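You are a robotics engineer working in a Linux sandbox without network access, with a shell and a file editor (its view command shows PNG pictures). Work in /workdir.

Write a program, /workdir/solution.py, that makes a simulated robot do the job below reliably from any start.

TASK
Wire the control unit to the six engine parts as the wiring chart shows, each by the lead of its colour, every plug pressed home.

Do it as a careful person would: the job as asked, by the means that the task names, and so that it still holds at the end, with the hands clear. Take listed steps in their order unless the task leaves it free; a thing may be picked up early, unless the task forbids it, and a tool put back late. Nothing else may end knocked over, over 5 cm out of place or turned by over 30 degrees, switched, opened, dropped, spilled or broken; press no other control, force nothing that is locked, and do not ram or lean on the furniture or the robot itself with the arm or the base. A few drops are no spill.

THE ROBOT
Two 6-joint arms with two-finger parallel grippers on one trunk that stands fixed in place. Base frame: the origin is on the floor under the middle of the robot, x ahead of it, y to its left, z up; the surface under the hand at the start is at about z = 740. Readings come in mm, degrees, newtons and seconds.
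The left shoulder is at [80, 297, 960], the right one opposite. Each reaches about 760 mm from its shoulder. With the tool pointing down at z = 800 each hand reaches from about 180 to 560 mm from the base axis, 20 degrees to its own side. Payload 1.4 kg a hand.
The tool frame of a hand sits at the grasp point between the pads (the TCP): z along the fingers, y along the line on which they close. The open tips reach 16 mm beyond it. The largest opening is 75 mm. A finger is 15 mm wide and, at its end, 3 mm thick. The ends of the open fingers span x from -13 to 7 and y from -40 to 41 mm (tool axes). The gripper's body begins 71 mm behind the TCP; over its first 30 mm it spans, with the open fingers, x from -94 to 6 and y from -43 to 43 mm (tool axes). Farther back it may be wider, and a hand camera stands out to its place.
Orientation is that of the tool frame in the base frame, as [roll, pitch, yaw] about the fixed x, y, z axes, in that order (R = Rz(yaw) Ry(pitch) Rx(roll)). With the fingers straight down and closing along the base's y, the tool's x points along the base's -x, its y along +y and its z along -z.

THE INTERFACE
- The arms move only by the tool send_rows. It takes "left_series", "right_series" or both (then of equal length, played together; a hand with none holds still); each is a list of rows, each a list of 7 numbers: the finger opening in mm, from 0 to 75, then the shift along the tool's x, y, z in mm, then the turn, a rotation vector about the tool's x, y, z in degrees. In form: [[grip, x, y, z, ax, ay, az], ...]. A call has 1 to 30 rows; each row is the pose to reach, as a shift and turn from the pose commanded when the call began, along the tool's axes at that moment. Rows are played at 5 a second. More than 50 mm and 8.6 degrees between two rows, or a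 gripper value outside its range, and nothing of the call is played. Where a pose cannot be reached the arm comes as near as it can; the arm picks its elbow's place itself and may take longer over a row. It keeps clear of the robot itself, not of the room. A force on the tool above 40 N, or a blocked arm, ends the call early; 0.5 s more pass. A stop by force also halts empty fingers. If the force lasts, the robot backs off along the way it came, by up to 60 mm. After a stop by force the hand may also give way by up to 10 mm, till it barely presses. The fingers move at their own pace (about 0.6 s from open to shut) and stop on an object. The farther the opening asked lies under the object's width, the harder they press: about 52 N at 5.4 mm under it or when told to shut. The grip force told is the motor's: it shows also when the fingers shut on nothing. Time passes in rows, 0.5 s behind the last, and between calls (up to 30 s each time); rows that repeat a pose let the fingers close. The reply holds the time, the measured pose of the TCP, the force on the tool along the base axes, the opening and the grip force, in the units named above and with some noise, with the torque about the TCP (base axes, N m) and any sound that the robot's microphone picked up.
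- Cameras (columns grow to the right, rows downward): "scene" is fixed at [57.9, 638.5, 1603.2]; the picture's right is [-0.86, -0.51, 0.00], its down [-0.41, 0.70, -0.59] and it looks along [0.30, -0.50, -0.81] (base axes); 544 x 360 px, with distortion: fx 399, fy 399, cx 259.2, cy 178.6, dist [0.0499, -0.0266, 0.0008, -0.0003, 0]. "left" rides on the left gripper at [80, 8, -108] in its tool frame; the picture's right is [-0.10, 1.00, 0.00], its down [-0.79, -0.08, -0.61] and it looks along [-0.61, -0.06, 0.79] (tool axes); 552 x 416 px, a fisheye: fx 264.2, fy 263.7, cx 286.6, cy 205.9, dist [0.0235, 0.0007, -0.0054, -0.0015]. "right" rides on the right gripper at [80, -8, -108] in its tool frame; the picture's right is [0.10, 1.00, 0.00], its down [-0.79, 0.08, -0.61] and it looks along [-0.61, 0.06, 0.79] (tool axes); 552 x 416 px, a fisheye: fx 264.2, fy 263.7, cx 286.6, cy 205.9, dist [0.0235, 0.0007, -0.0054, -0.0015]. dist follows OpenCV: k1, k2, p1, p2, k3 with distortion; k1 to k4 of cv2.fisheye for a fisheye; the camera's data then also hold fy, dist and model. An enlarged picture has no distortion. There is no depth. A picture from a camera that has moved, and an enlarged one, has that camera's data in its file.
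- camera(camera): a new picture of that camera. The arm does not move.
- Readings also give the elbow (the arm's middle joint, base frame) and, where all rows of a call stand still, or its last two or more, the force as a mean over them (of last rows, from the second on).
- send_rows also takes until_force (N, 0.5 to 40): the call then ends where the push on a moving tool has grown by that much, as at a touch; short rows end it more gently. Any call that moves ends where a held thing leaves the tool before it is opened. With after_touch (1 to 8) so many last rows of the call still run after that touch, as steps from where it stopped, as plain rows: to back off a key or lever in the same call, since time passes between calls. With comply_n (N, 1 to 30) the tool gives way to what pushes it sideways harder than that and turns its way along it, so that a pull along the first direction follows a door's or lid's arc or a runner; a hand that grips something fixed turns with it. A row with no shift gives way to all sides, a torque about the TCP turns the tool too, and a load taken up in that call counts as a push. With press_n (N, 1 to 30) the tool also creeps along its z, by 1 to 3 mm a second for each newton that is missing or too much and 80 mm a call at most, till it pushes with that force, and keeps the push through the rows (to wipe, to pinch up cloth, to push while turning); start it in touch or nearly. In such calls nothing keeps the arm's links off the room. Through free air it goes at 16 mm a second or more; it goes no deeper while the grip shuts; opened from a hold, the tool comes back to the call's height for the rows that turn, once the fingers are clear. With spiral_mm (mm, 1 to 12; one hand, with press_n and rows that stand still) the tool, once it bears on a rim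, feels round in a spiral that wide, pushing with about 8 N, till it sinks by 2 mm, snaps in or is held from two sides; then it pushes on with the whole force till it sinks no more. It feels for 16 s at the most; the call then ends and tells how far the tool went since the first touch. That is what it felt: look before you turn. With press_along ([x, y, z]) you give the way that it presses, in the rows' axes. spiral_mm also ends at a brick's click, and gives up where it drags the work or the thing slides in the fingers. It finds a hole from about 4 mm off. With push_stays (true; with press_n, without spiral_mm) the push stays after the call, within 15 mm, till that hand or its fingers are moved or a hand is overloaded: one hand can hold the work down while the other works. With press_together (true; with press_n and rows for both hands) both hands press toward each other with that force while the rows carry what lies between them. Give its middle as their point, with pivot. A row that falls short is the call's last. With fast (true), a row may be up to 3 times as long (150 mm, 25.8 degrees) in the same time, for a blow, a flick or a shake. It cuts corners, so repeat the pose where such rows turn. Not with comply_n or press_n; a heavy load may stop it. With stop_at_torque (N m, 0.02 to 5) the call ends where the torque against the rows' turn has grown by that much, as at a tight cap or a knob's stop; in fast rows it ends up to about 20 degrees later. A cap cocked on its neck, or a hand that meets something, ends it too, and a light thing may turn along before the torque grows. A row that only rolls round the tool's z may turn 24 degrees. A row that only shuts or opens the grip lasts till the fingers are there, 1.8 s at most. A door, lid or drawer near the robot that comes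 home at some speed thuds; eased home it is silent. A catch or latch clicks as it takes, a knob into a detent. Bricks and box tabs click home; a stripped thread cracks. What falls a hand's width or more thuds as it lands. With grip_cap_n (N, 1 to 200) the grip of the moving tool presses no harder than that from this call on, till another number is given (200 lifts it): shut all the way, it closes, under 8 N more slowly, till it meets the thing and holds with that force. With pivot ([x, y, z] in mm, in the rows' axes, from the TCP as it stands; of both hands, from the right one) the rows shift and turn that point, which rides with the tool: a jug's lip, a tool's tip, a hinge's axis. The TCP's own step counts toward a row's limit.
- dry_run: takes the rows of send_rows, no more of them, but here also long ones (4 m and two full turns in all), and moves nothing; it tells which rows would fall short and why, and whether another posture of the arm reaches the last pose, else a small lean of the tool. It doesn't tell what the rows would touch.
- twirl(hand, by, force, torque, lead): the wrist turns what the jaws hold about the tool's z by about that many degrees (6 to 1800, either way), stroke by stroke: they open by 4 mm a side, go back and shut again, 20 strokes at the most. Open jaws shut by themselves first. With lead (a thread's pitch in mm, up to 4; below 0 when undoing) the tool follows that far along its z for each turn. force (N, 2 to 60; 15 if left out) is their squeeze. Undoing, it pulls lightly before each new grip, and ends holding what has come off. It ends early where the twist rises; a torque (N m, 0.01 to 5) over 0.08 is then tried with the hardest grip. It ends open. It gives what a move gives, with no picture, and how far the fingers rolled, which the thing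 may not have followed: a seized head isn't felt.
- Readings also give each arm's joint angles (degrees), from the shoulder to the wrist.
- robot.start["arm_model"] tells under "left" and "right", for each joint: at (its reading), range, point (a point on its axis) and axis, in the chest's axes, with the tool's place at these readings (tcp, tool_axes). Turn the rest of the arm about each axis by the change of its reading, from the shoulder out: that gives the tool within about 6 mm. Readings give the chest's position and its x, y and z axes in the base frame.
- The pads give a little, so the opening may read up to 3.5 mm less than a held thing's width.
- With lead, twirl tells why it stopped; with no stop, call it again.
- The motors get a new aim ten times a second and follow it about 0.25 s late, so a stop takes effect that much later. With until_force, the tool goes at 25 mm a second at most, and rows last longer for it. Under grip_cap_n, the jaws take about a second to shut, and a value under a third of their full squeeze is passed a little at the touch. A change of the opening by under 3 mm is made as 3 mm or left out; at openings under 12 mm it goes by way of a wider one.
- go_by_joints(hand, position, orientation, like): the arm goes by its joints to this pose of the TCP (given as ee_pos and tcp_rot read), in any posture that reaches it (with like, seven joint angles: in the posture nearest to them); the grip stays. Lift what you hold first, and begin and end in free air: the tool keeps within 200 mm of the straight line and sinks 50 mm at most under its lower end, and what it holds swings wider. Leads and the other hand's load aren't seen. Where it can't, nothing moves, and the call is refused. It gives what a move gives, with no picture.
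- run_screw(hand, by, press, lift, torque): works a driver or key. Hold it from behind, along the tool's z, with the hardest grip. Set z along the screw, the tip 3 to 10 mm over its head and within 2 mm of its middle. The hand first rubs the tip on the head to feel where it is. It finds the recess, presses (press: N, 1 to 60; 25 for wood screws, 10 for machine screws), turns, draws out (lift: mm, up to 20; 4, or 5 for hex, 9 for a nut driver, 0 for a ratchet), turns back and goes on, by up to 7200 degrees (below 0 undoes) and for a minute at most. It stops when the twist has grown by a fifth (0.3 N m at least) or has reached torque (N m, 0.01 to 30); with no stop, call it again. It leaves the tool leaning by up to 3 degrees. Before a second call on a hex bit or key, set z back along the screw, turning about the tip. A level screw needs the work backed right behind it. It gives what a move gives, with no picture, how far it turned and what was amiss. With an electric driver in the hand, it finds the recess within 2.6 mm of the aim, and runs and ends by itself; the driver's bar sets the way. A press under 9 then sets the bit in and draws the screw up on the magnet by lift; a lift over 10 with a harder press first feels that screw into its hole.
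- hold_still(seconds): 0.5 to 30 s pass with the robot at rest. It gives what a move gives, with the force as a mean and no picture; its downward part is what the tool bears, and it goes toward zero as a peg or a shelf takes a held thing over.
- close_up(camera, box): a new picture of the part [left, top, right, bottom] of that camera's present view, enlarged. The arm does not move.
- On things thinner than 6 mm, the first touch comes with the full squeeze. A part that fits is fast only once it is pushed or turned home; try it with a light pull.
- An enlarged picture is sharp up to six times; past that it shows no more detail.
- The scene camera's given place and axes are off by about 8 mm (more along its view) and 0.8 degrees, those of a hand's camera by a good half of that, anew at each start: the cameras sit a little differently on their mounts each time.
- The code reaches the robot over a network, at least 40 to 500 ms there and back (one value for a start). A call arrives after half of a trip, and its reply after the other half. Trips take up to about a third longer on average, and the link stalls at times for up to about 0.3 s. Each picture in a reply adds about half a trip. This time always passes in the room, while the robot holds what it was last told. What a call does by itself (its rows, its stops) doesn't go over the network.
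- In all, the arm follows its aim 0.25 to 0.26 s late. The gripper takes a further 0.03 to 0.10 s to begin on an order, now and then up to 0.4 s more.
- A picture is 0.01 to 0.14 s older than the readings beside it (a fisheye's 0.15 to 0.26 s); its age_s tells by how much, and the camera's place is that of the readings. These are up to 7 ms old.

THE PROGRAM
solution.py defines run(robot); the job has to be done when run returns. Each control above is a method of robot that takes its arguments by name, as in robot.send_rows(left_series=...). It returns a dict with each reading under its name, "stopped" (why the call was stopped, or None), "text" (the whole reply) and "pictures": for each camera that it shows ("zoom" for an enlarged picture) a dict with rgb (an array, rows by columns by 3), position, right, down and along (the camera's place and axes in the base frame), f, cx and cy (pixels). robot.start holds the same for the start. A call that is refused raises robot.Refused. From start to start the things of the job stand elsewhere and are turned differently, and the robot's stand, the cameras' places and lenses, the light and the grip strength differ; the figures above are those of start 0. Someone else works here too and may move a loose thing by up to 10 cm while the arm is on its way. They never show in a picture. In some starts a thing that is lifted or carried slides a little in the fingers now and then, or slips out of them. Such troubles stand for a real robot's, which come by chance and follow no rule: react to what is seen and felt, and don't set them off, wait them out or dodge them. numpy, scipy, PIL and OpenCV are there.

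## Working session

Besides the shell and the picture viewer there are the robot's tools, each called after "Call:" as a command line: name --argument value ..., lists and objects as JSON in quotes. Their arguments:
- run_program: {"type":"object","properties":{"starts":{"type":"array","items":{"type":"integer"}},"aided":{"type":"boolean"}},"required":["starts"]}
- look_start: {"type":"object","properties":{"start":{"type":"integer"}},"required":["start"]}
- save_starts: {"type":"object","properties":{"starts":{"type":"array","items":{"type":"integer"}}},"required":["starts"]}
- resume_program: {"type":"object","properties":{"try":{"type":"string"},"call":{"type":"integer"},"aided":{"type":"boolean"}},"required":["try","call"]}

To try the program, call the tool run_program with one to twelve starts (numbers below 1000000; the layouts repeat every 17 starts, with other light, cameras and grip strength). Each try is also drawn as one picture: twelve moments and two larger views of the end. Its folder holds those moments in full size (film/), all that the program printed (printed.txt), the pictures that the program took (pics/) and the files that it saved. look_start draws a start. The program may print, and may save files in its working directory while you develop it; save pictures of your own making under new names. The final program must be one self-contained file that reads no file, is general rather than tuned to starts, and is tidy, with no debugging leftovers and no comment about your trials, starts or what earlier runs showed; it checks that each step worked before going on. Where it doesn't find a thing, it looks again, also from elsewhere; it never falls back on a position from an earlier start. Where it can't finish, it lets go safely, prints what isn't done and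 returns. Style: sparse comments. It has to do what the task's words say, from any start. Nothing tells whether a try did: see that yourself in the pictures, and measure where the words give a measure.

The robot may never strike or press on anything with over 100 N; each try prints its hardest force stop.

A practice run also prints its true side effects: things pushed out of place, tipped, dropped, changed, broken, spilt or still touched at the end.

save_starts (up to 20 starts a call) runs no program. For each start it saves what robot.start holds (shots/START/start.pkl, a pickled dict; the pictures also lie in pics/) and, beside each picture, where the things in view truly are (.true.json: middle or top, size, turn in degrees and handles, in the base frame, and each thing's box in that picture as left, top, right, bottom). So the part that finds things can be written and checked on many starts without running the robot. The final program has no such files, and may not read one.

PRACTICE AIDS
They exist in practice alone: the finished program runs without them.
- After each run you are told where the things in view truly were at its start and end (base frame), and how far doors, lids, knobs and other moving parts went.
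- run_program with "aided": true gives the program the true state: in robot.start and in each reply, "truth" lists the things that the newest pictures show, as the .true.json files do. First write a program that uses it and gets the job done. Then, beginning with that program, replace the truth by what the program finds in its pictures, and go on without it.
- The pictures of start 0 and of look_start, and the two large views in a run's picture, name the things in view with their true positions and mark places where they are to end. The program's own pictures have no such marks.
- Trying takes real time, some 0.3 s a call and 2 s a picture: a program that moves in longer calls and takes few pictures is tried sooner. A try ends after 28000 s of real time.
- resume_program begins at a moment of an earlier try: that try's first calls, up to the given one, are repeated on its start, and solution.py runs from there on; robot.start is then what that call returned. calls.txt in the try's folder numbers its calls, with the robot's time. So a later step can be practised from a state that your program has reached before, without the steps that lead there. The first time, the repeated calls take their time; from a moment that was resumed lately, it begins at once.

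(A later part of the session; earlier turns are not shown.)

```bash
cd /workdir && sed -n 1,340p src/k_job.py
```

```text
# ---------------------------------------------------------------- the job

DEPTH = 12.5
HOME = 1.1
SNUG = .8
PUSHES = (22, 28, 34, 38)
HARDEST_PULL = 25.
SEEN_OFF = np.array([2., -.3, -1.2])
STATIONS = (460, 230, 0, -230, -460)
STEPS = 80
PATIENCE = 7


class Job:
    def __init__(self, robot):
        self.arms = left, right = [Arm(robot, name) for name in ('left', 'right')]
        left.partner, right.partner = right, left
        self.calibration = Calibration(self.arms)
        self.room = Room(self.calibration)
        self.planner = Planner(self.room, self.arms)
        self.parked, self.active = set(), right
        self.map = self.staged = self.passed = None
        self.expected, self.laid, self.tried = {}, {}, []
        self.counts, self.layers = Counter(), dict.fromkeys(CHART, 0)
        self.plug = self.held = self.other = None

    # ---- getting about and looking

    def travel(self, arm, goal, grip=None):
        if arm.partner not in self.parked:
            self.park(arm.partner)
        self.parked.discard(arm)
        self.active = arm
        if arm.room(arm.solve(goal)) < 0:
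            raise Trouble(f'the {arm.name} arm cannot reach that far')
        arm.follow(self.room.route(arm, goal, max(arm.width, grip or 0), (130, 130)), grip, rest=1)
        if not arm.synced and goal[2, 3] > TABLE + 120:
            arm.sync()

    def park(self, arm):
        goal = frame(tool_axes(25 * DEG * arm.side, 12 * DEG), (290, 440 * arm.side, 1010))
        arm.follow(self.room.route(arm, goal, arm.width, (150, 150)))
        self.parked.add(arm)

    def sight(self, arm, slack):
        """Adds a sight of the bench to the calibration, if it is seen well."""
        view = arm.look()
        if not self.calibration.count(arm):
            T, information, share = search_bench(view) or (None, None, 0)
        else:
            T = fit_bench(view, inv(view.pose) @ self.room.bench, self.room.seated_plugs(), slack)[0]
            T, information, share = fit_bench(view, T, self.room.seated_plugs(), 4)
        if self.room.bench is not None and T is not None: log('sight', share, difference(self.room.bench, view.pose @ T) / (1, 1, 1, DEG, DEG, DEG))
        if share > .45:
            self.calibration.add(view, T, information)

    def calibrate(self, arm):
        s = arm.side
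        for x, y, z in ((350, 50 + 100 * s, 945), (320, 50 + 160 * s, 920), (380, 50 + 60 * s, 975), (330, 200 * s, 960)):
            self.travel(arm, frame(tool_axes(0, 38 * DEG), (x, y, z)), 75)
            self.sight(arm, 20)
            if arm not in self.calibration.fingers:
                place, share = fit_fingers(arm.zoom(apply(inv(arm.mount), (0, 0, 5)), 55))
                log('fingers', share, place)
                if share > .5:
                    self.calibration.fingers[arm] = place
            if self.calibration.count(arm) and arm in self.calibration.fingers:
                break
        else:
            raise Trouble(f'the {arm.name} camera has no good view of the bench')
        for p, heading, tilt, slack in (((-180, 200 * s, 150), 0, 42, 20), ((-130, -30 * s, 120), 45, 40, 12),
                                        ((-130, 30 * s, 120), -45, 40, 8), ((-100, 110 * s, 180), 0, 15, 8)):
            p = apply(self.room.bench, p) - Y * (self.room.bench[1, 3] - 150 * s) * .5
            goal = frame(tool_axes(heading * DEG, tilt * DEG), p)
            if arm.room(arm.solve(goal)) > 0:
                self.travel(arm, goal)
                self.sight(arm, slack)

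    def overlook(self, y, slack=0):
        """Takes a camera to where it looks down on the table round this y of the map."""
        x, y, _ = self.room.on_table((-265, np.clip(y, -480, 480)))
        if abs(self.active.pose[1, 3] - y) < slack:
            return self.active
        arm = self.active if y * self.active.side > 40 else self.arms[int(y < 0)]
        for tilt, ahead in ((8, 0), (12, 0), (16, 20), (20, 30), (16, 60), (20, 80), (28, 0)):
            goal = frame(tool_axes(0, tilt * DEG), (x + ahead, y, 985))
            if arm.room(arm.solve(goal)) > 4 * DEG:
                break
        self.travel(arm, goal, 75)
        return arm

    def survey(self, stations=STATIONS):
        self.map = Survey(self.room)
        for y in stations[::self.active.side]:
            self.map.add(self.overlook(y).look())
        return self.map

    def locate(self, colour):
        """The loose plugs of a colour."""
        wanted, plugs = len(self.room.free_sockets(colour)), []
        for stations in [self.expected.get(colour, 0.)], STATIONS:
            for full, place in self.survey(stations).blobs(colour)[:wanted + 2]:
                plug = Plug(colour, self.room.on_table(place, BODY[2]))
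                if len(plugs) == wanted or full < .55 and plugs or any(norm(plug.place - other.place) < 16 for other in plugs):
                    continue
                arm = self.overlook(place[1], 170)
                if plug.look(arm, 14) and all(norm(plug.place - other.place) > 12 for other in plugs):
                    plugs.append(plug)
            if len(plugs) == wanted:
                break
        return plugs

    # ---- leads

    def haul(self, arm, corners, colour, least, stride):
        """Follows a path with a lead in the fingers; one that does not come along freely is put back."""
        path = [q for a, b in zip([arm.q] + corners, corners) for q in arm.steps(a, b, stride)]
        for first in range(0, len(path), 5):
            part = path[first:first + 5]
            arm.follow(part, stride=40)
            lag = norm(arm.pose[:3, 3] - arm.true_pose(part[-1])[:3, 3])
            if lag > 12: log('lag', lag, arm.force)
            if arm.width < least:
                raise Trouble(f'the {colour} lead slipped out of the fingers')
            if lag > 20:
                arm.follow(path[:first + 4][::-1], stride=36)
                self.let_go(arm)
                raise Trouble(f'the {colour} lead is caught')

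    def find_cable(self, arm, colour, pinch):
        """The pinch's pose, moved to where the cable is seen from close by."""
        goal, shape = pinch.pose, pinch.shape
        shifts = np.mgrid[-40:41, -40:41].reshape(2, -1).T
        for _ in range(3):
            self.travel(arm, shifted(goal, Z * 48), PINCH_OPENING)
            near = Survey(self.room)
            near.add(arm.look())
            fits = on_map(cv2.GaussianBlur(near.cables[colour], (0, 0), 1), shape + shifts[:, None]).mean(1)
            crowding = ramp(on_map(near.gaps(set(CHART) - {colour}), shape[2] + shifts), 16, 6)
            best = (fits - norm(shifts) / 100 - .3 * crowding).argmax()
            log('recentre', fits[best], shifts[best], crowding[best])
            goal, shape = shifted(goal, self.room.bench[:3, :2] @ shifts[best]), shape + shifts[best]
            if fits[best] < .4 or self.room.clearance(arm, goal, PINCH_OPENING) < 0:
                break
            if norm(shifts[best]) < 14:
                return goal
        raise Trouble(f'the {colour} lead is no longer there')

    def move_lead(self, move):
        colour, pinch, path = move.colour, move.pinch, move.path
        arm = pinch.arm
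        log('PLAN', 'hop' if move.passing else 'stage' if self.staged == colour else 'park', colour, arm.name, pinch.place, pinch.goal)
        self.tried.append(pinch.place)
        goal = self.find_cable(arm, colour, pinch)
        arm.glide(shifted(goal, Z * 30), stride=7)
        for rise in (16, 6, -2.5):
            arm.creep(goal[:3, 3] + Z * rise - arm.pose[:3, 3], 4)
        for _ in range(2):
            if arm.pose[2, 3] - arm.true_pose(arm.aim)[2, 3] > 14 or arm.pose[2, 3] - goal[2, 3] > 1.2:
                break
            arm.creep(-3 * Z)
        arm.set_grip(0)
        log('pinch', arm.width, arm.pose[:3, 3] - goal[:3, 3], arm.force)
        if not 1.2 < arm.width < 3.8:
            raise Trouble(f'the fingers did not get the {colour} cable alone')
        self.expected[colour] = move.plugs[1]
        self.layers[colour] = max(self.layers.values()) + 1
        self.haul(arm, path[:7], colour, .4, 24)
        arm.play([arm.aim] * 4)
        arm.follow(path[7:-1] + levelled(arm, *path[-2:]), stride=16, rest=1)
        self.tried.pop()
        self.passed = colour if move.passing else None
        self.let_go(arm, PINCH_OPENING)

    def lies_over(self, mover, upper, lower):
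        """Whether one lead hides the other at their crossings; in doubt, the one moved last lies on top."""
        votes = []
        for place, *stretches in mover.crossings(upper, lower)[:3]:
            arm = self.overlook(place[1], 60)
            view = arm.zoom(apply(inv(arm.pose @ arm.mount), self.room.on_table(place)), 50)
            votes.append(covered(view, self.room, lower, stretches[1]) - covered(view, self.room, upper, stretches[0]))
            log('over', upper, lower, place, votes[-1])
        return bool(votes) and np.clip(votes, -4, 4).sum() > 1 - 2 * np.sign(self.layers[upper] - self.layers[lower])

    def uppermost(self, mover, colour, below=()):
        """The lead to move first so that this one comes free."""
        for other in mover.loose:
            if other not in (colour, *below) and self.lies_over(mover, other, colour):
                return self.uppermost(mover, other, (colour, *below))
        return colour

    def arrange(self, colour):
        """Makes one move toward this lead's lying on top, ready to be wired, with no other lead in its way."""
        mover = Mover(self.planner, self.survey())
        if not mover.legs[colour]:
            raise Trouble(f'no loose {colour} plug in sight')
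        self.expected[colour] = mover.legs[colour][0][0, 1]
        for other in mover.blockers(colour) * (colour in mover.loose) + [colour]:
            first = self.uppermost(mover, other) if self.counts['cleared', colour, other] < 4 else colour
            if colour != first and self.counts['cleared', colour, first] < 4:
                self.counts['cleared', colour, first] += 1
                move = mover.plan(first, False, first != self.passed and mover.must_cross(first), self.tried)
                if move and (first != other or not mover.idle(move)):
                    return self.move_lead(move)
        self.counts['staged', colour] += 1
        patient = self.counts['staged', colour] < 4
        move = mover.plan(colour, True, patient and colour != self.passed, self.tried)
        if not move:
            self.staged = colour
            self.counts['staged', colour] += 3
            raise Trouble(f'no way to move the {colour} lead')
        self.staged = None if move.passing else colour
        try:
            self.move_lead(move)
        except Trouble:
            self.staged = None if patient else colour
            raise

    # ---- plugs

    def over(self, arm, plug, grasp, rise, offset=0.):
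        """The grasp's pose, raised and shifted along the plug."""
        T = shifted(grasp.tool(plug.pose), Z * rise + unit(plug.pose[:3, 0] * (1, 1, 0)) * offset)
        if self.room.clearance(arm, T, OPENING) < -1:
            raise Trouble(f'no room for the hand at the {plug.colour} plug')
        return T

    def approach(self, arm, plug, grasp):
        """Brings the open fingers over a plug, looking at it twice, and tells whether the grasp still suits it."""
        tool, seemed = partial(self.over, arm, plug, grasp), on_edge(plug.pose)

        def suits(reach):
            if not plug.look(arm, reach):
                raise Trouble(f'the {plug.colour} plug is no longer there')
            return on_edge(plug.pose) == seemed and self.planner.leeway(arm, grasp, plug.pose, -2) > -1

        self.travel(arm, tool(48), OPENING)
        if not suits(14):
            return False
        arm.glide(tool(34), stride=7)
        arm.creep(tool(22)[:3, 3] - arm.pose[:3, 3], 5)
        return suits(6) and norm(difference(arm.pose, tool(22))[3:]) < 15 * DEG

    def straddle(self, arm, plug, grasp, repeats):
        """Lowers the fingers beside a plug; tells whether they had to come down behind it."""
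        tool = partial(self.over, arm, plug, grasp)
        crowding, offset, rise = plug.landing()
        if repeats:
            offset, rise = (offset, -24, 0, 22)[repeats % 4], 4
        if offset:
            arm.creep(tool(20, offset)[:3, 3] - arm.pose[:3, 3], 5)
        for goal in [tool(rise + 9, offset), tool(rise, offset)] + [tool(rise, offset / 3)] * bool(offset):
            arm.creep(goal[:3, 3] - arm.pose[:3, 3], 4)
        arm.settle(tool(rise)[:3, 3])
        log('down', crowding, offset, rise, difference(plug.pose, shifted(plug.pose, arm.pose[:3, 3] - tool(rise)[:3, 3]))[:3], arm.force)
        if tool(rise)[2, 3] - arm.pose[2, 3] < -4:
            raise Trouble(f'the fingers do not get down beside the {plug.colour} plug')
        return offset < 0

    def tip_over(self, arm, plug, roll):
        """Tips a plug that lies on edge into the jaws and, holding it lightly, lays it flat."""
        goal, stroke, heading = self.over(arm, plug, roll, 0)[:3, 3], roll.stroke(plug.pose), heading_of(plug.pose)
        arm.set_grip(roll.WIDTH)
        for rise in (12, 7, 3, 0):
            arm.creep(goal + Z * rise - arm.pose[:3, 3])
            log('tip', about(2, -heading) @ (arm.pose[:3, 3] - goal), arm.force, arm.width)
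        dbg(arm)
        start = frame(arm.pose[:3, :3], goal)
        for share in (0, .33, .67, 1):
            q = arm.solve(shifted(start, stroke * share))
            arm.follow([arm.leaning(q, roll.tip, -5 * Z)], stride=4)
            log('tip', about(2, -heading) @ (arm.pose[:3, 3] - goal), arm.force, arm.width)
            dbg(arm)
        arm.set_grip(0, 3)
        log('light', arm.width)
        if arm.width < 18:
            raise Trouble(f'the {plug.colour} plug did not tip over')
        plug.pose = lying((arm.pose @ roll.held)[:3, 3], heading)
        arm.glide(shifted(arm.pose, Z * 5))
        arm.glide(self.over(arm, plug, roll.upright, 9), stride=12)
        plug.pose = lying((arm.pose @ roll.held)[:3, 3], heading)
        arm.settle(roll.upright.tool(plug.pose)[:3, 3] - Z)
        log('flat', arm.width, arm.pose[:3, 3] - roll.upright.tool(plug.pose)[:3, 3], arm.force)
        plug.pose = lying((arm.pose @ roll.held)[:3, 3], heading)
        dbg(arm)

    def pick(self, arm, plug, grasp, repeats):
        """Takes the plug under the fingers and lifts it; one under a hanging cable is only drawn out. Tells whether it is held."""
        behind = False
        if grasp in ROLLS:
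            self.tip_over(arm, plug, grasp)
        else:
            behind = self.straddle(arm, plug, grasp, repeats)
        held = inv(arm.pose) @ plug.pose
        arm.set_grip(0)
        log('grip', arm.width)
        if not (17.5 < arm.width < 20.3 or 11.5 < arm.width < 14.5):
            raise Trouble(f'the {plug.colour} plug is not held squarely')
        way = self.planner.way_out(arm, plug.pose)
        if way is not None and self.counts['drawn', plug.colour] < 3:
            log('TROUBLE draw', way)
            self.counts['drawn', plug.colour] += 1
            arm.creep(way, 5)
            self.let_go(arm)
            return False
        along = unit(held[:3, 0] * (1, 0, 1))
        across = np.c_[along, Y, np.cross(along, Y)] @ about(0, np.pi / 2 * (arm.width < 16))
        self.plug, self.held = plug, frame(across, held[:3, 3] * (1, 0, 1))
        nose = apply(inv(self.room.bench), apply(plug.pose, X * NOSE_TIP))[0]
        back = -plug.pose[:3, 0] * 26 * (plug.covered() or behind) - X * max(nose + 42, 0)
        if norm(back):
            arm.creep(back * (1, 1, 0) + Z * 7, 7)
        arm.creep(Z * 45, 9)
        self.check_held(arm, arm.zoom(apply(inv(arm.mount), self.held[:3, 3]), 40))
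        return True

    def check_held(self, arm, view):
        """Measures how the plug sits between the fingers."""
        T = inv(arm.mount) @ self.held
        spread = [8, .7, 8, .02, .1, .02] if arm.width > 16 else [8, 8, .7, .02, .02, .1]
        score, start = match_held(view, T, self.plug.colour)
        fits = [fit_plug(view, pose, self.plug.colour, spread, 2, frame(pose[:3, :3], T[:3, 3])) for pose in (T, start)]
        fit, share = fits[int(fits[1][1] > fits[0][1] + .03)]
        log('held', score, fits[0][1], fits[1][1], difference(T, fit) / (1, 1, 1, DEG, DEG, DEG), arm.width)
        if arm.width < 10 or score + share < .5 or share < .33:
            raise Trouble(f'the {self.plug.colour} plug does not sit in the fingers')
        self.held = arm.mount @ fit

    def carry(self, arm, goal):
        self.haul(arm, self.room.route(arm, goal, OPENING, (100, 100)), self.plug.colour, 10, 22)

    def lay_down(self, arm):
        colour, earlier = self.plug.colour, self.laid.setdefault(self.plug.colour, [])
        goal = self.planner.resting_place(arm, self.plug, self.held, self.other, self.map.gaps(set(CHART) - {colour}), earlier)
        earlier.append(self.room.mapped((goal @ self.held)[:3, 3]))
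        log('lay', earlier[-1], np.array(attitude(goal @ self.held)) / DEG, arm.width)
        self.carry(arm, shifted(goal, Z * 30))
        for rise in (12, 1.5):
            arm.creep(goal[:3, 3] + Z * rise - arm.pose[:3, 3], 5)
        self.expected[colour] = earlier[-1][1]
```

```bash
cd /workdir && sed -n 341,700p src/k_job.py; cat src/z_dev.py
```

```text
        self.let_go(arm)

    def let_go(self, arm, grip=OPENING - 3):
        self.plug = None
        arm.set_grip(grip)
        arm.creep(Z * 45 - X * 10, 8)

    def measure(self, arm, name, socket):
        """Measures the socket's place and the plug's seat in the fingers in one enlarged picture."""
        camera, mouth = arm.pose @ arm.mount, frame(p=Y * SOCKETS[name])
        view = arm.zoom((apply(inv(camera) @ socket, Z * 4) + apply(inv(arm.mount), self.held[:3, 3])) / 2, 44)
        self.check_held(arm, view)
        bench = socket @ inv(mouth)
        T, _, share = fit_bench(view, inv(camera) @ bench, self.room.seated_plugs() + [inv(bench) @ arm.pose @ self.held], 3)
        log('bench', share, difference(socket, camera @ T @ mouth) / (1, 1, 1, DEG, DEG, DEG))
        if share > .4:
            socket = frame(socket[:3, :3], (camera @ T @ mouth)[:3, 3])
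        log('nose', self.nose(arm, socket), difference(socket, arm.pose @ self.held)[3:] / DEG, arm.force)
        return socket

    def nose(self, arm, socket):
        """How far the nose is into the socket, to its left and above its middle."""
        return apply(inv(socket) @ arm.pose @ self.held, X * NOSE_TIP) - SEEN_OFF

    def press(self, arm, start, depths, forces):
        """Presses along the socket, one row for each depth beyond the start and its force."""
        way, point = self.room.bench[:3, 0], apply(self.held, NOSE)
        aims = [arm.leaning(arm.inverse(shifted(start, way * depth)), point, way * force) for depth, force in zip(depths, forces)]
        before = arm.pose
        try:
            arm.play(aims)
        except Trouble as trouble:
            log('press stop', trouble)
        log('press', max(forces), arm.pose[:3, 3] - before[:3, 3], arm.force, 'snap' in arm.sounds and 'snap')

    def withdraw(self, arm):
        """Draws the held plug straight back from the sockets, pulling only as hard as it must. Tells whether it came."""
        before, start, force = arm.pose, arm.forward(arm.q), 0.
        depth = apply(inv(self.room.bench) @ before @ self.held, X * NOSE_TIP)[0]
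        while norm(arm.pose[:3, 3] - before[:3, 3]) < depth + 4:
            if force >= HARDEST_PULL:
                self.press(arm, start, [0] * 5, np.linspace(-force, 0, 5))
                return False
            self.press(arm, start, [-depth - 7] * 4, -np.linspace(force, force + 2.5, 4))
            force += 2.5
        if depth > -45:
            arm.glide(shifted(before, -self.room.bench[:3, 0] * (depth + 50)), stride=7)
        return True

    def entered(self, arm, socket):
        depth, side, up = self.nose(arm, socket)
        return depth > 0 and abs(side) < (2.2 if depth > 2.4 else 1.2) and abs(up) < 1.6

    def insert(self, arm, name):
        socket = self.room.bench @ frame(p=Y * SOCKETS[name])
        # The approach slants where the first joint would otherwise stand still, within its play.
        azimuth = arm.solve(self.room.socket(name) @ inv(self.held))[0]
        slant = np.copysign(max(.4 - abs(azimuth), 0), azimuth)

        def target(gap):
            return np.array([-gap, slant * max(gap - 3, 0), -.2])

        def tool(gap):
            return socket @ frame(p=target(gap) - X * NOSE_TIP) @ inv(self.held)

        def advance(gap, gain=1.):
            arm.creep(socket[:3, :3] @ ((target(gap) - self.nose(arm, socket)) * (1, gain, gain)))

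        self.carry(arm, tool(64))
        self.sight(arm, 5)
        socket = self.measure(arm, name, self.room.bench @ frame(p=Y * SOCKETS[name]))
        for tries in range(1, 5):
            if not self.planner.serves(arm, name, self.held, 2):
                break
            arm.glide(tool(48), stride=4)
            advance(35)
            for gap, gain in ((23, 1), (12, .9), (3.5, .8)):
                socket = self.measure(arm, name, socket)
                if abs(difference(socket, arm.pose @ self.held)[3]) > 1.3 * DEG:
                    arm.glide(tool(gap + 9), stride=4)
                    socket = self.measure(arm, name, socket)
                advance(gap, gain)
            socket = self.measure(arm, name, socket)
            if np.abs(self.nose(arm, socket)[1:]).max() < 3:
                advance(-1.5, .8)
                log('touch', self.nose(arm, socket))
                socket, start = self.feel_in(arm, name, socket)
                if not self.entered(arm, socket):
                    self.press(arm, start, (1, 0, 0), (3, 1, 0))
                elif self.press_home(arm, name, socket, start, PUSHES[:tries]):
                    self.room.seated[name] = self.plug.colour
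                    return self.let_go(arm)
                elif self.nose(arm, socket)[0] > 6:
                    self.let_go(arm)
                    return self.audit([name])
            if not self.withdraw(arm):
                self.let_go(arm)
                return self.audit([name])
            arm.glide(tool(64))
        raise Trouble(f'the {self.plug.colour} plug does not go into socket {name}')

    def feel_in(self, arm, name, socket):
        """Presses lightly, and slides a nose that bears on the rim toward the opening."""
        start = arm.forward(arm.aim)
        self.press(arm, start, np.linspace(0, 2, 6), (1, 2, 3, 4, 5, 5))
        socket = self.measure(arm, name, socket)
        for _ in range(3):
            miss = self.nose(arm, socket) * (0, 1, 1)
            if self.entered(arm, socket) or norm(miss) > 5:
                break
            start = shifted(start, -socket[:3, :3] @ miss)
            self.press(arm, start, (1, 0, 0, 1, 2, 2), (2, 0, 0, 3, 5, 5))
            socket = self.measure(arm, name, socket)
        return socket, start

    def press_home(self, arm, name, socket, start, pushes):
        """Presses harder and harder until the plug snaps in, and tells whether it did."""
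        arm.heard('snap')
        for top in pushes:
            way = np.clip(DEPTH - self.nose(arm, socket)[0], 3, 9)
            rising, falling = np.linspace(6, top, 7), np.linspace(top, 0, 7)[1:]
            self.press(arm, start, np.r_[np.linspace(2, way, 7), [way] * 9], np.r_[rising, top, top, falling, 0])
            if arm.heard('snap'):
                return True
            socket, start = self.measure(arm, name, socket), arm.forward(arm.q)
            if not self.entered(arm, socket):
                break
        return False

    # ---- checking

    def protrusion(self, name):
        """How far the right plug stands out of a socket, seen from aside, or None if it is not seen there."""
        plug, colour, gaps = frame(p=(-BODY[0], SOCKETS[name], 0)), COLOURS[name], []
        for arm, goal in islice(self.planner.outlooks(name, self.active), 3):
            self.travel(arm, goal, 75)
            back = inv(arm.pose @ arm.mount)
            view = arm.zoom(apply(back @ self.room.socket(name), X * 10), 55)
            T, _, sure = fit_bench(view, back @ self.room.bench, self.room.seated_plugs() + [plug], 6)
            score, start = Patch(view, (T @ plug)[:3, 3], colour).match(T @ plug, 12)
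            fit, share = fit_plug(view, start, colour, [8, 1, 1, .05, .05, .08], prior=T @ plug, seated=True)
            gap = HOME - difference(T @ plug, fit)[0]
            log('audit', name, arm.name, sure, score, share, difference(T @ plug, fit) / (1, 1, 1, DEG, DEG, DEG))
            if score + share > .7 and share > .35:
                gaps.append(gap)
                if sure > .5 and share > .5 and gaps == [gap] and gap < SNUG:
                    return gap
        return np.median(gaps) if gaps else None

    def take_seated(self, name, gap):
        """Takes hold of a plug that sticks in its socket; returns the arm."""
        arm, grasp = self.planner.servers(name)[0]
        self.travel(arm, self.room.socket(name, gap) @ inv(grasp.held) @ frame(p=-50 * Z), OPENING)
        self.sight(arm, 5)
        goal = self.room.socket(name, gap) @ inv(grasp.held)
        for back in (28, 14, 5, 0):
            arm.creep(apply(goal, -back * Z) - arm.pose[:3, 3], 4)
        arm.set_grip(0)
        log('again', arm.width, arm.pose[:3, 3] - goal[:3, 3])
        if arm.width < 17:
            raise Trouble(f'the fingers missed the plug in socket {name}')
        self.plug, self.held = Plug(COLOURS[name], goal[:3, 3]), grasp.held
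        return arm

    def unplug(self, name, gap=0.):
        """Pulls a plug out and lays it down, so that its lead can be wired afresh."""
        colour = COLOURS[name]
        ends = [self.room.socket(end)[:3, 3] for end in CHART[colour] if end != name and end in self.room.seated]
        ends += [self.room.on_table(place) for _, place in self.map.blobs(colour)] + [self.room.socket(name)[:3, 3]]
        arm, self.other = self.take_seated(name, gap), ends[0]
        log('TROUBLE unplug', name)
        if not self.withdraw(arm) or arm.width < 17:
            self.let_go(arm)
            raise Trouble(f'the plug does not come out of socket {name}')
        arm.heard('pop')
        del self.room.seated[name]
        self.staged, self.counts['staged', colour] = None, 0
        self.check_held(arm, arm.zoom(apply(inv(arm.mount), self.held[:3, 3]), 40))
        self.lay_down(arm)

    def press_again(self, name, gap, pushes):
        arm = self.take_seated(name, gap)
        try:
            socket = self.measure(arm, name, self.room.bench @ frame(p=Y * SOCKETS[name]))
            self.press_home(arm, name, socket, arm.forward(arm.q), pushes)
        finally:
            self.let_go(arm)

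    def audit(self, names):
        """Looks whether plugs are home in these sockets, and presses those that stand out."""
        for name in names:
            gap = self.protrusion(name)
            for tries in (1, 2, 3):
                if gap is None or gap < SNUG + .3 * tries - .3 and name in self.room.seated:
                    break
                log('TROUBLE audit', name, gap)
                self.room.seated[name] = COLOURS[name]
                self.attempt(self.press_again, name, max(gap, 0), PUSHES[:tries])
                gap = self.protrusion(name)
            if gap is not None and gap > 2:
                self.attempt(self.unplug, name, gap)
            if gap is None or gap > 2:
                log('TROUBLE audit: not home', name, gap)
                self.room.seated.pop(name, None)

    # ---- the whole

    def choose(self, plugs):
        """The cheapest way to take one of a lead's loose plugs."""
        options = [(np.inf, *[None] * 6)]
        for plug in plugs:
            other = next((other for other in plugs if other is not plug), None)
            repeats = sum(norm(place - self.room.mapped(plug.place)) < 15 for place in self.tried)
            options += [(cost + 3 * repeats, plug, other, repeats, *way) for cost, *way in self.planner.options(plug, other)]
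        return min(options, key=lambda option: option[0])

    def advance(self, colour):
        """Takes the next step toward wiring a lead."""
        seated = [name for name in CHART[colour] if name in self.room.seated]
        self.counts['half', colour] = (self.counts['half', colour] + 1) * len(seated)
        if self.counts['half', colour] > PATIENCE:
            self.counts['half', colour] = 0
            return self.unplug(seated[0])
        if not seated and self.staged != colour:
            return self.arrange(colour)
        plugs = self.locate(colour)
        if len(plugs) < len(self.room.free_sockets(colour)) and self.counts['pressed', colour]:
            self.counts['pressed', colour] = 0
            return self.audit(CHART[colour])
        for _ in range(4):
            cost, plug, other, repeats, arm, grasp, name = self.choose(plugs)
            log('best', cost, name)
            if cost > 9 and (plug is None or self.counts['staged', colour] < 3 + self.counts['failed', colour] / 2):
                self.staged = None
                return self.arrange(colour)
            log('PLAN', colour, self.room.mapped(plug.place), heading_of(plug.pose) / DEG, arm.name, grasp.name, name, cost)
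            self.tried.append(self.room.mapped(plug.place))
            if self.approach(arm, plug, grasp):
                break
            self.tried.pop()
        else:
            raise Trouble(f'the {colour} plug is not seen clearly')
        self.other = self.room.socket(seated[0])[:3, 3] if seated else (other or plug).place
        lifted = self.pick(arm, plug, grasp, repeats)
        self.tried.pop()
        if not lifted:
            return
        if name is None or arm.width < 16 or not self.planner.serves(arm, name, self.held, 2):
            return self.lay_down(arm)
        self.counts['pressed', colour] += 1
        self.insert(arm, name)
        log('SEATED', name)
        self.expected[colour] = self.room.mapped(self.other)[1]
        self.counts['half', colour] = 0
        self.tried.clear()
        self.laid.clear()

    def recover(self):
        """Lays down what the hand holds and lifts it clear."""
        arm = self.active
        if self.plug is not None and arm.width > 10:
            with suppress(Trouble):
                if self.withdraw(arm):
                    return self.lay_down(arm)
        if arm.grip < 10 and arm.width > .4 and arm.pose[2, 3] > TABLE + 35:
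            place = np.clip(self.room.mapped(arm.pose[:3, 3]), (-230, -540), (-110, 540))
            path = dangling(self.room, arm, [(self.room.on_table(place, 25), heading_of(arm.pose) + np.pi)])
            if path:
                arm.follow(path, stride=15)
        if arm.grip < 10 or arm.pose[2, 3] < TABLE + 90:
            self.let_go(arm)

    def attempt(self, step, *arguments):
        """Takes a step and tells whether it worked; if not, the hand is freed for another try."""
        try:
            step(*arguments)
            return True
        except Trouble as trouble:
            log('TROUBLE', trouble)
        for _ in range(2):
            try:
                self.recover()
                break
            except Trouble as trouble:
                log('TROUBLE in recover', trouble)
                self.plug = None
        return False

    def prepare(self):
        for arm in self.arms[::-1]:
            if not any(self.attempt(self.calibrate, arm) for _ in range(3)):
                raise Trouble(f'the {arm.name} camera does not make out the bench')
        log('BENCH', self.room.bench[:3, 3])

    def wire(self):
        checked = False
        for _ in range(STEPS):
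            left = [colour for colour in ORDER if self.room.free_sockets(colour)]
            if any([arm.heard('pop') for arm in self.arms]) or not left:
                if checked:
                    return
                checked = self.attempt(self.audit, sorted(self.room.seated, key=SOCKETS.get)) and len(self.room.seated) == len(SOCKETS)
                continue
            colour = min(left, key=lambda colour: self.counts['steps', colour] // 20)
            self.counts['steps', colour] += 1
            self.counts['failed', colour] += not self.attempt(self.advance, colour)

    def finish(self):
        for arm in self.arms:
            any(self.attempt(self.park, arm) for _ in range(3))
        missing = [f'{COLOURS[name]} plug in socket {name}' for name in SOCKETS if name not in self.room.seated]
        print('Not done: ' + ', '.join(missing) + '.' if missing else 'All twelve plugs are home.')


def run(robot):
    job = Job(robot)
    try:
        job.prepare()
        job.wire()
    except Trouble as trouble:
        print(f'Giving up: {trouble}.')
    job.finish()

# ---- development wrapper
import pickle, traceback, glob, os, copy, time as _time
_OUT = None
def _r(v):
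    if isinstance(v, (float, np.floating)): return round(float(v), 2)
    if isinstance(v, (list, tuple)): return '(' + ' '.join(str(_r(x)) for x in v) + ')'
    return v
def log(*a):
    if _OUT is not None:
        with np.printoptions(suppress=True, precision=2, linewidth=200):
            print(f'[{len(_REC.calls)}]', *[_r(v) for v in a], file=_OUT, flush=True)

DBG = globals().get('DBG', False)
def dbg(arm):
    if DBG: arm.zoom(apply(inv(arm.mount), (0, 0, 12)), 36)

def _strip(r):
    r = dict(r)
    r['pictures'] = {k: {a: b for a, b in p.items() if a != 'rgb'} for k, p in r.get('pictures', {}).items()}
    return r

def _load(d):
    start, calls = pickle.load(open(d + '/log.pkl', 'rb'))
    fs = sorted((f for f in glob.glob(d + '/pics/*.png') if '/000_' not in f), key=lambda f: int(f.split('/')[-1].split('_')[0]))
    todo = [p for c in calls if c[0] in ('camera', 'close_up') for p in c[2].get('pictures', {}).values() if 'file' not in p]
    for p, f in zip(todo, fs[len(fs) - len(todo):]): p['file'] = f
    return start, calls

_ARM = 'errors aim way grip synced q width force readings sounds'.split()
def _dump(job):
    c = job.calibration; n = job.arms.index
    return copy.deepcopy(dict(arms=[{k: getattr(a, k) for k in _ARM} for a in job.arms], sights=[(n(s[0]), *s[1:]) for s in c.sights],
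        fingers={n(a): v for a, v in c.fingers.items()}, bench=c.bench, seated=job.room.seated, parked=[n(a) for a in job.parked], active=n(job.active),
        job={k: getattr(job, k) for k in 'staged passed expected laid tried counts layers'.split() if hasattr(job, k)}))
def _restore(job, s):
    A = job.arms; c = job.calibration
    for a, d in zip(A, s['arms']): a.__dict__.update(d)
    c.sights = [(A[x[0]], *x[1:]) for x in s['sights']]; c.fingers = {A[k]: v for k, v in s['fingers'].items()}; c.bench = s['bench']
    job.room.seated = s['seated']; job.parked = {A[k] for k in s['parked']}; job.active = A[s['active']]; job.__dict__.update(s['job'])

class Recorder:
    def __init__(s, robot, start, past):
        s.robot, s.start, s.Refused, s.calls, s.past = robot, start, robot.Refused, list(past), past
    def __getattr__(s, name):
        def call(**kw):
            try:
                r = getattr(s.robot, name)(**kw)
            except s.Refused as e:
                s.calls.append((name, kw, {'refused': str(e)})); raise
            s.calls.append((name, kw, _strip(r)))
            return r
        return call

_STATES = {}
_advance = Job.advance
def _adv(self, colour):
    _STATES[len(_REC.calls)] = _dump(self); log('STEP', colour)
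    return _advance(self, colour)
Job.advance = _adv
_audit = Job.audit
def _aud(self, names):
    _STATES[len(_REC.calls)] = _dump(self); log('STEP audit')
    return _audit(self, names)
Job.audit = _aud

_run = run
def run(robot):
    global _OUT, _REC
    start, past = robot.start, []
    if robot.start['time_s'] > 0:
        for line in open('/workdir/resume.txt'):
            d, n = line.split()
            start, past = _load('/workdir/runs/' + d); past = past[:int(n)]
            last = [c[2]['time_s'] for c in past if 'time_s' in c[2]][-1]
            if abs(last - robot.start['time_s']) < .2: break
        else: raise SystemError('no such state')
        state = pickle.load(open('/workdir/runs/' + d + '/states.pkl', 'rb'))[int(n)]
        Job.prepare = lambda job: _restore(job, state)
    _OUT = open('out.txt', 'w'); _REC = Recorder(robot, start, past)
    t = _time.process_time()
    try:
        _run(_REC)
    except Exception:
        print(traceback.format_exc()[-400:]); traceback.print_exc(file=_OUT)
    finally:
        log('cpu', _time.process_time() - t)
        pickle.dump((start, _REC.calls), open('log.pkl', 'wb')); pickle.dump(_STATES, open('states.pkl', 'wb')); _OUT.close()
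```

```bash
cd /workdir && python3 -c "import pyflakes" 2>&1 | tail -1; python3 -c "import black" 2>&1 | tail -1; python3 --version; grep -l Traceback runs/*/out.txt 2>/dev/null | tail; for f in src/[a-y]_*.py; do awk -v f=$f 'length>120 && !/log\(/ {c++} END {print f, c+0}' $f; done; diff -rq src old/src045; grep -n "log(\|dbg(" src/[a-y]_*.py | grep -v "np.log" | grep -v ":\s*log(\|:\s*dbg(" | cut -c1-150
```

```text
ModuleNotFoundError: No module named 'pyflakes'
ModuleNotFoundError: No module named 'black'
Python 3.13.15
runs/018_start1/out.txt
runs/020_start0/out.txt
runs/020_start2/out.txt
runs/020_start3/out.txt
runs/020_start5/out.txt
runs/021_start0/out.txt
runs/021_start1/out.txt
runs/021_start11/out.txt
runs/021_start2/out.txt
runs/024_start2/out.txt
src/a_base.py 1
src/b_view.py 6
src/c_bench.py 0
src/d_plug.py 4
src/e_arm.py 2
src/f_room.py 4
src/g_map.py 3
src/h_find.py 2
src/i_plan.py 10
src/j_lay.py 20
src/k_job.py 9
```

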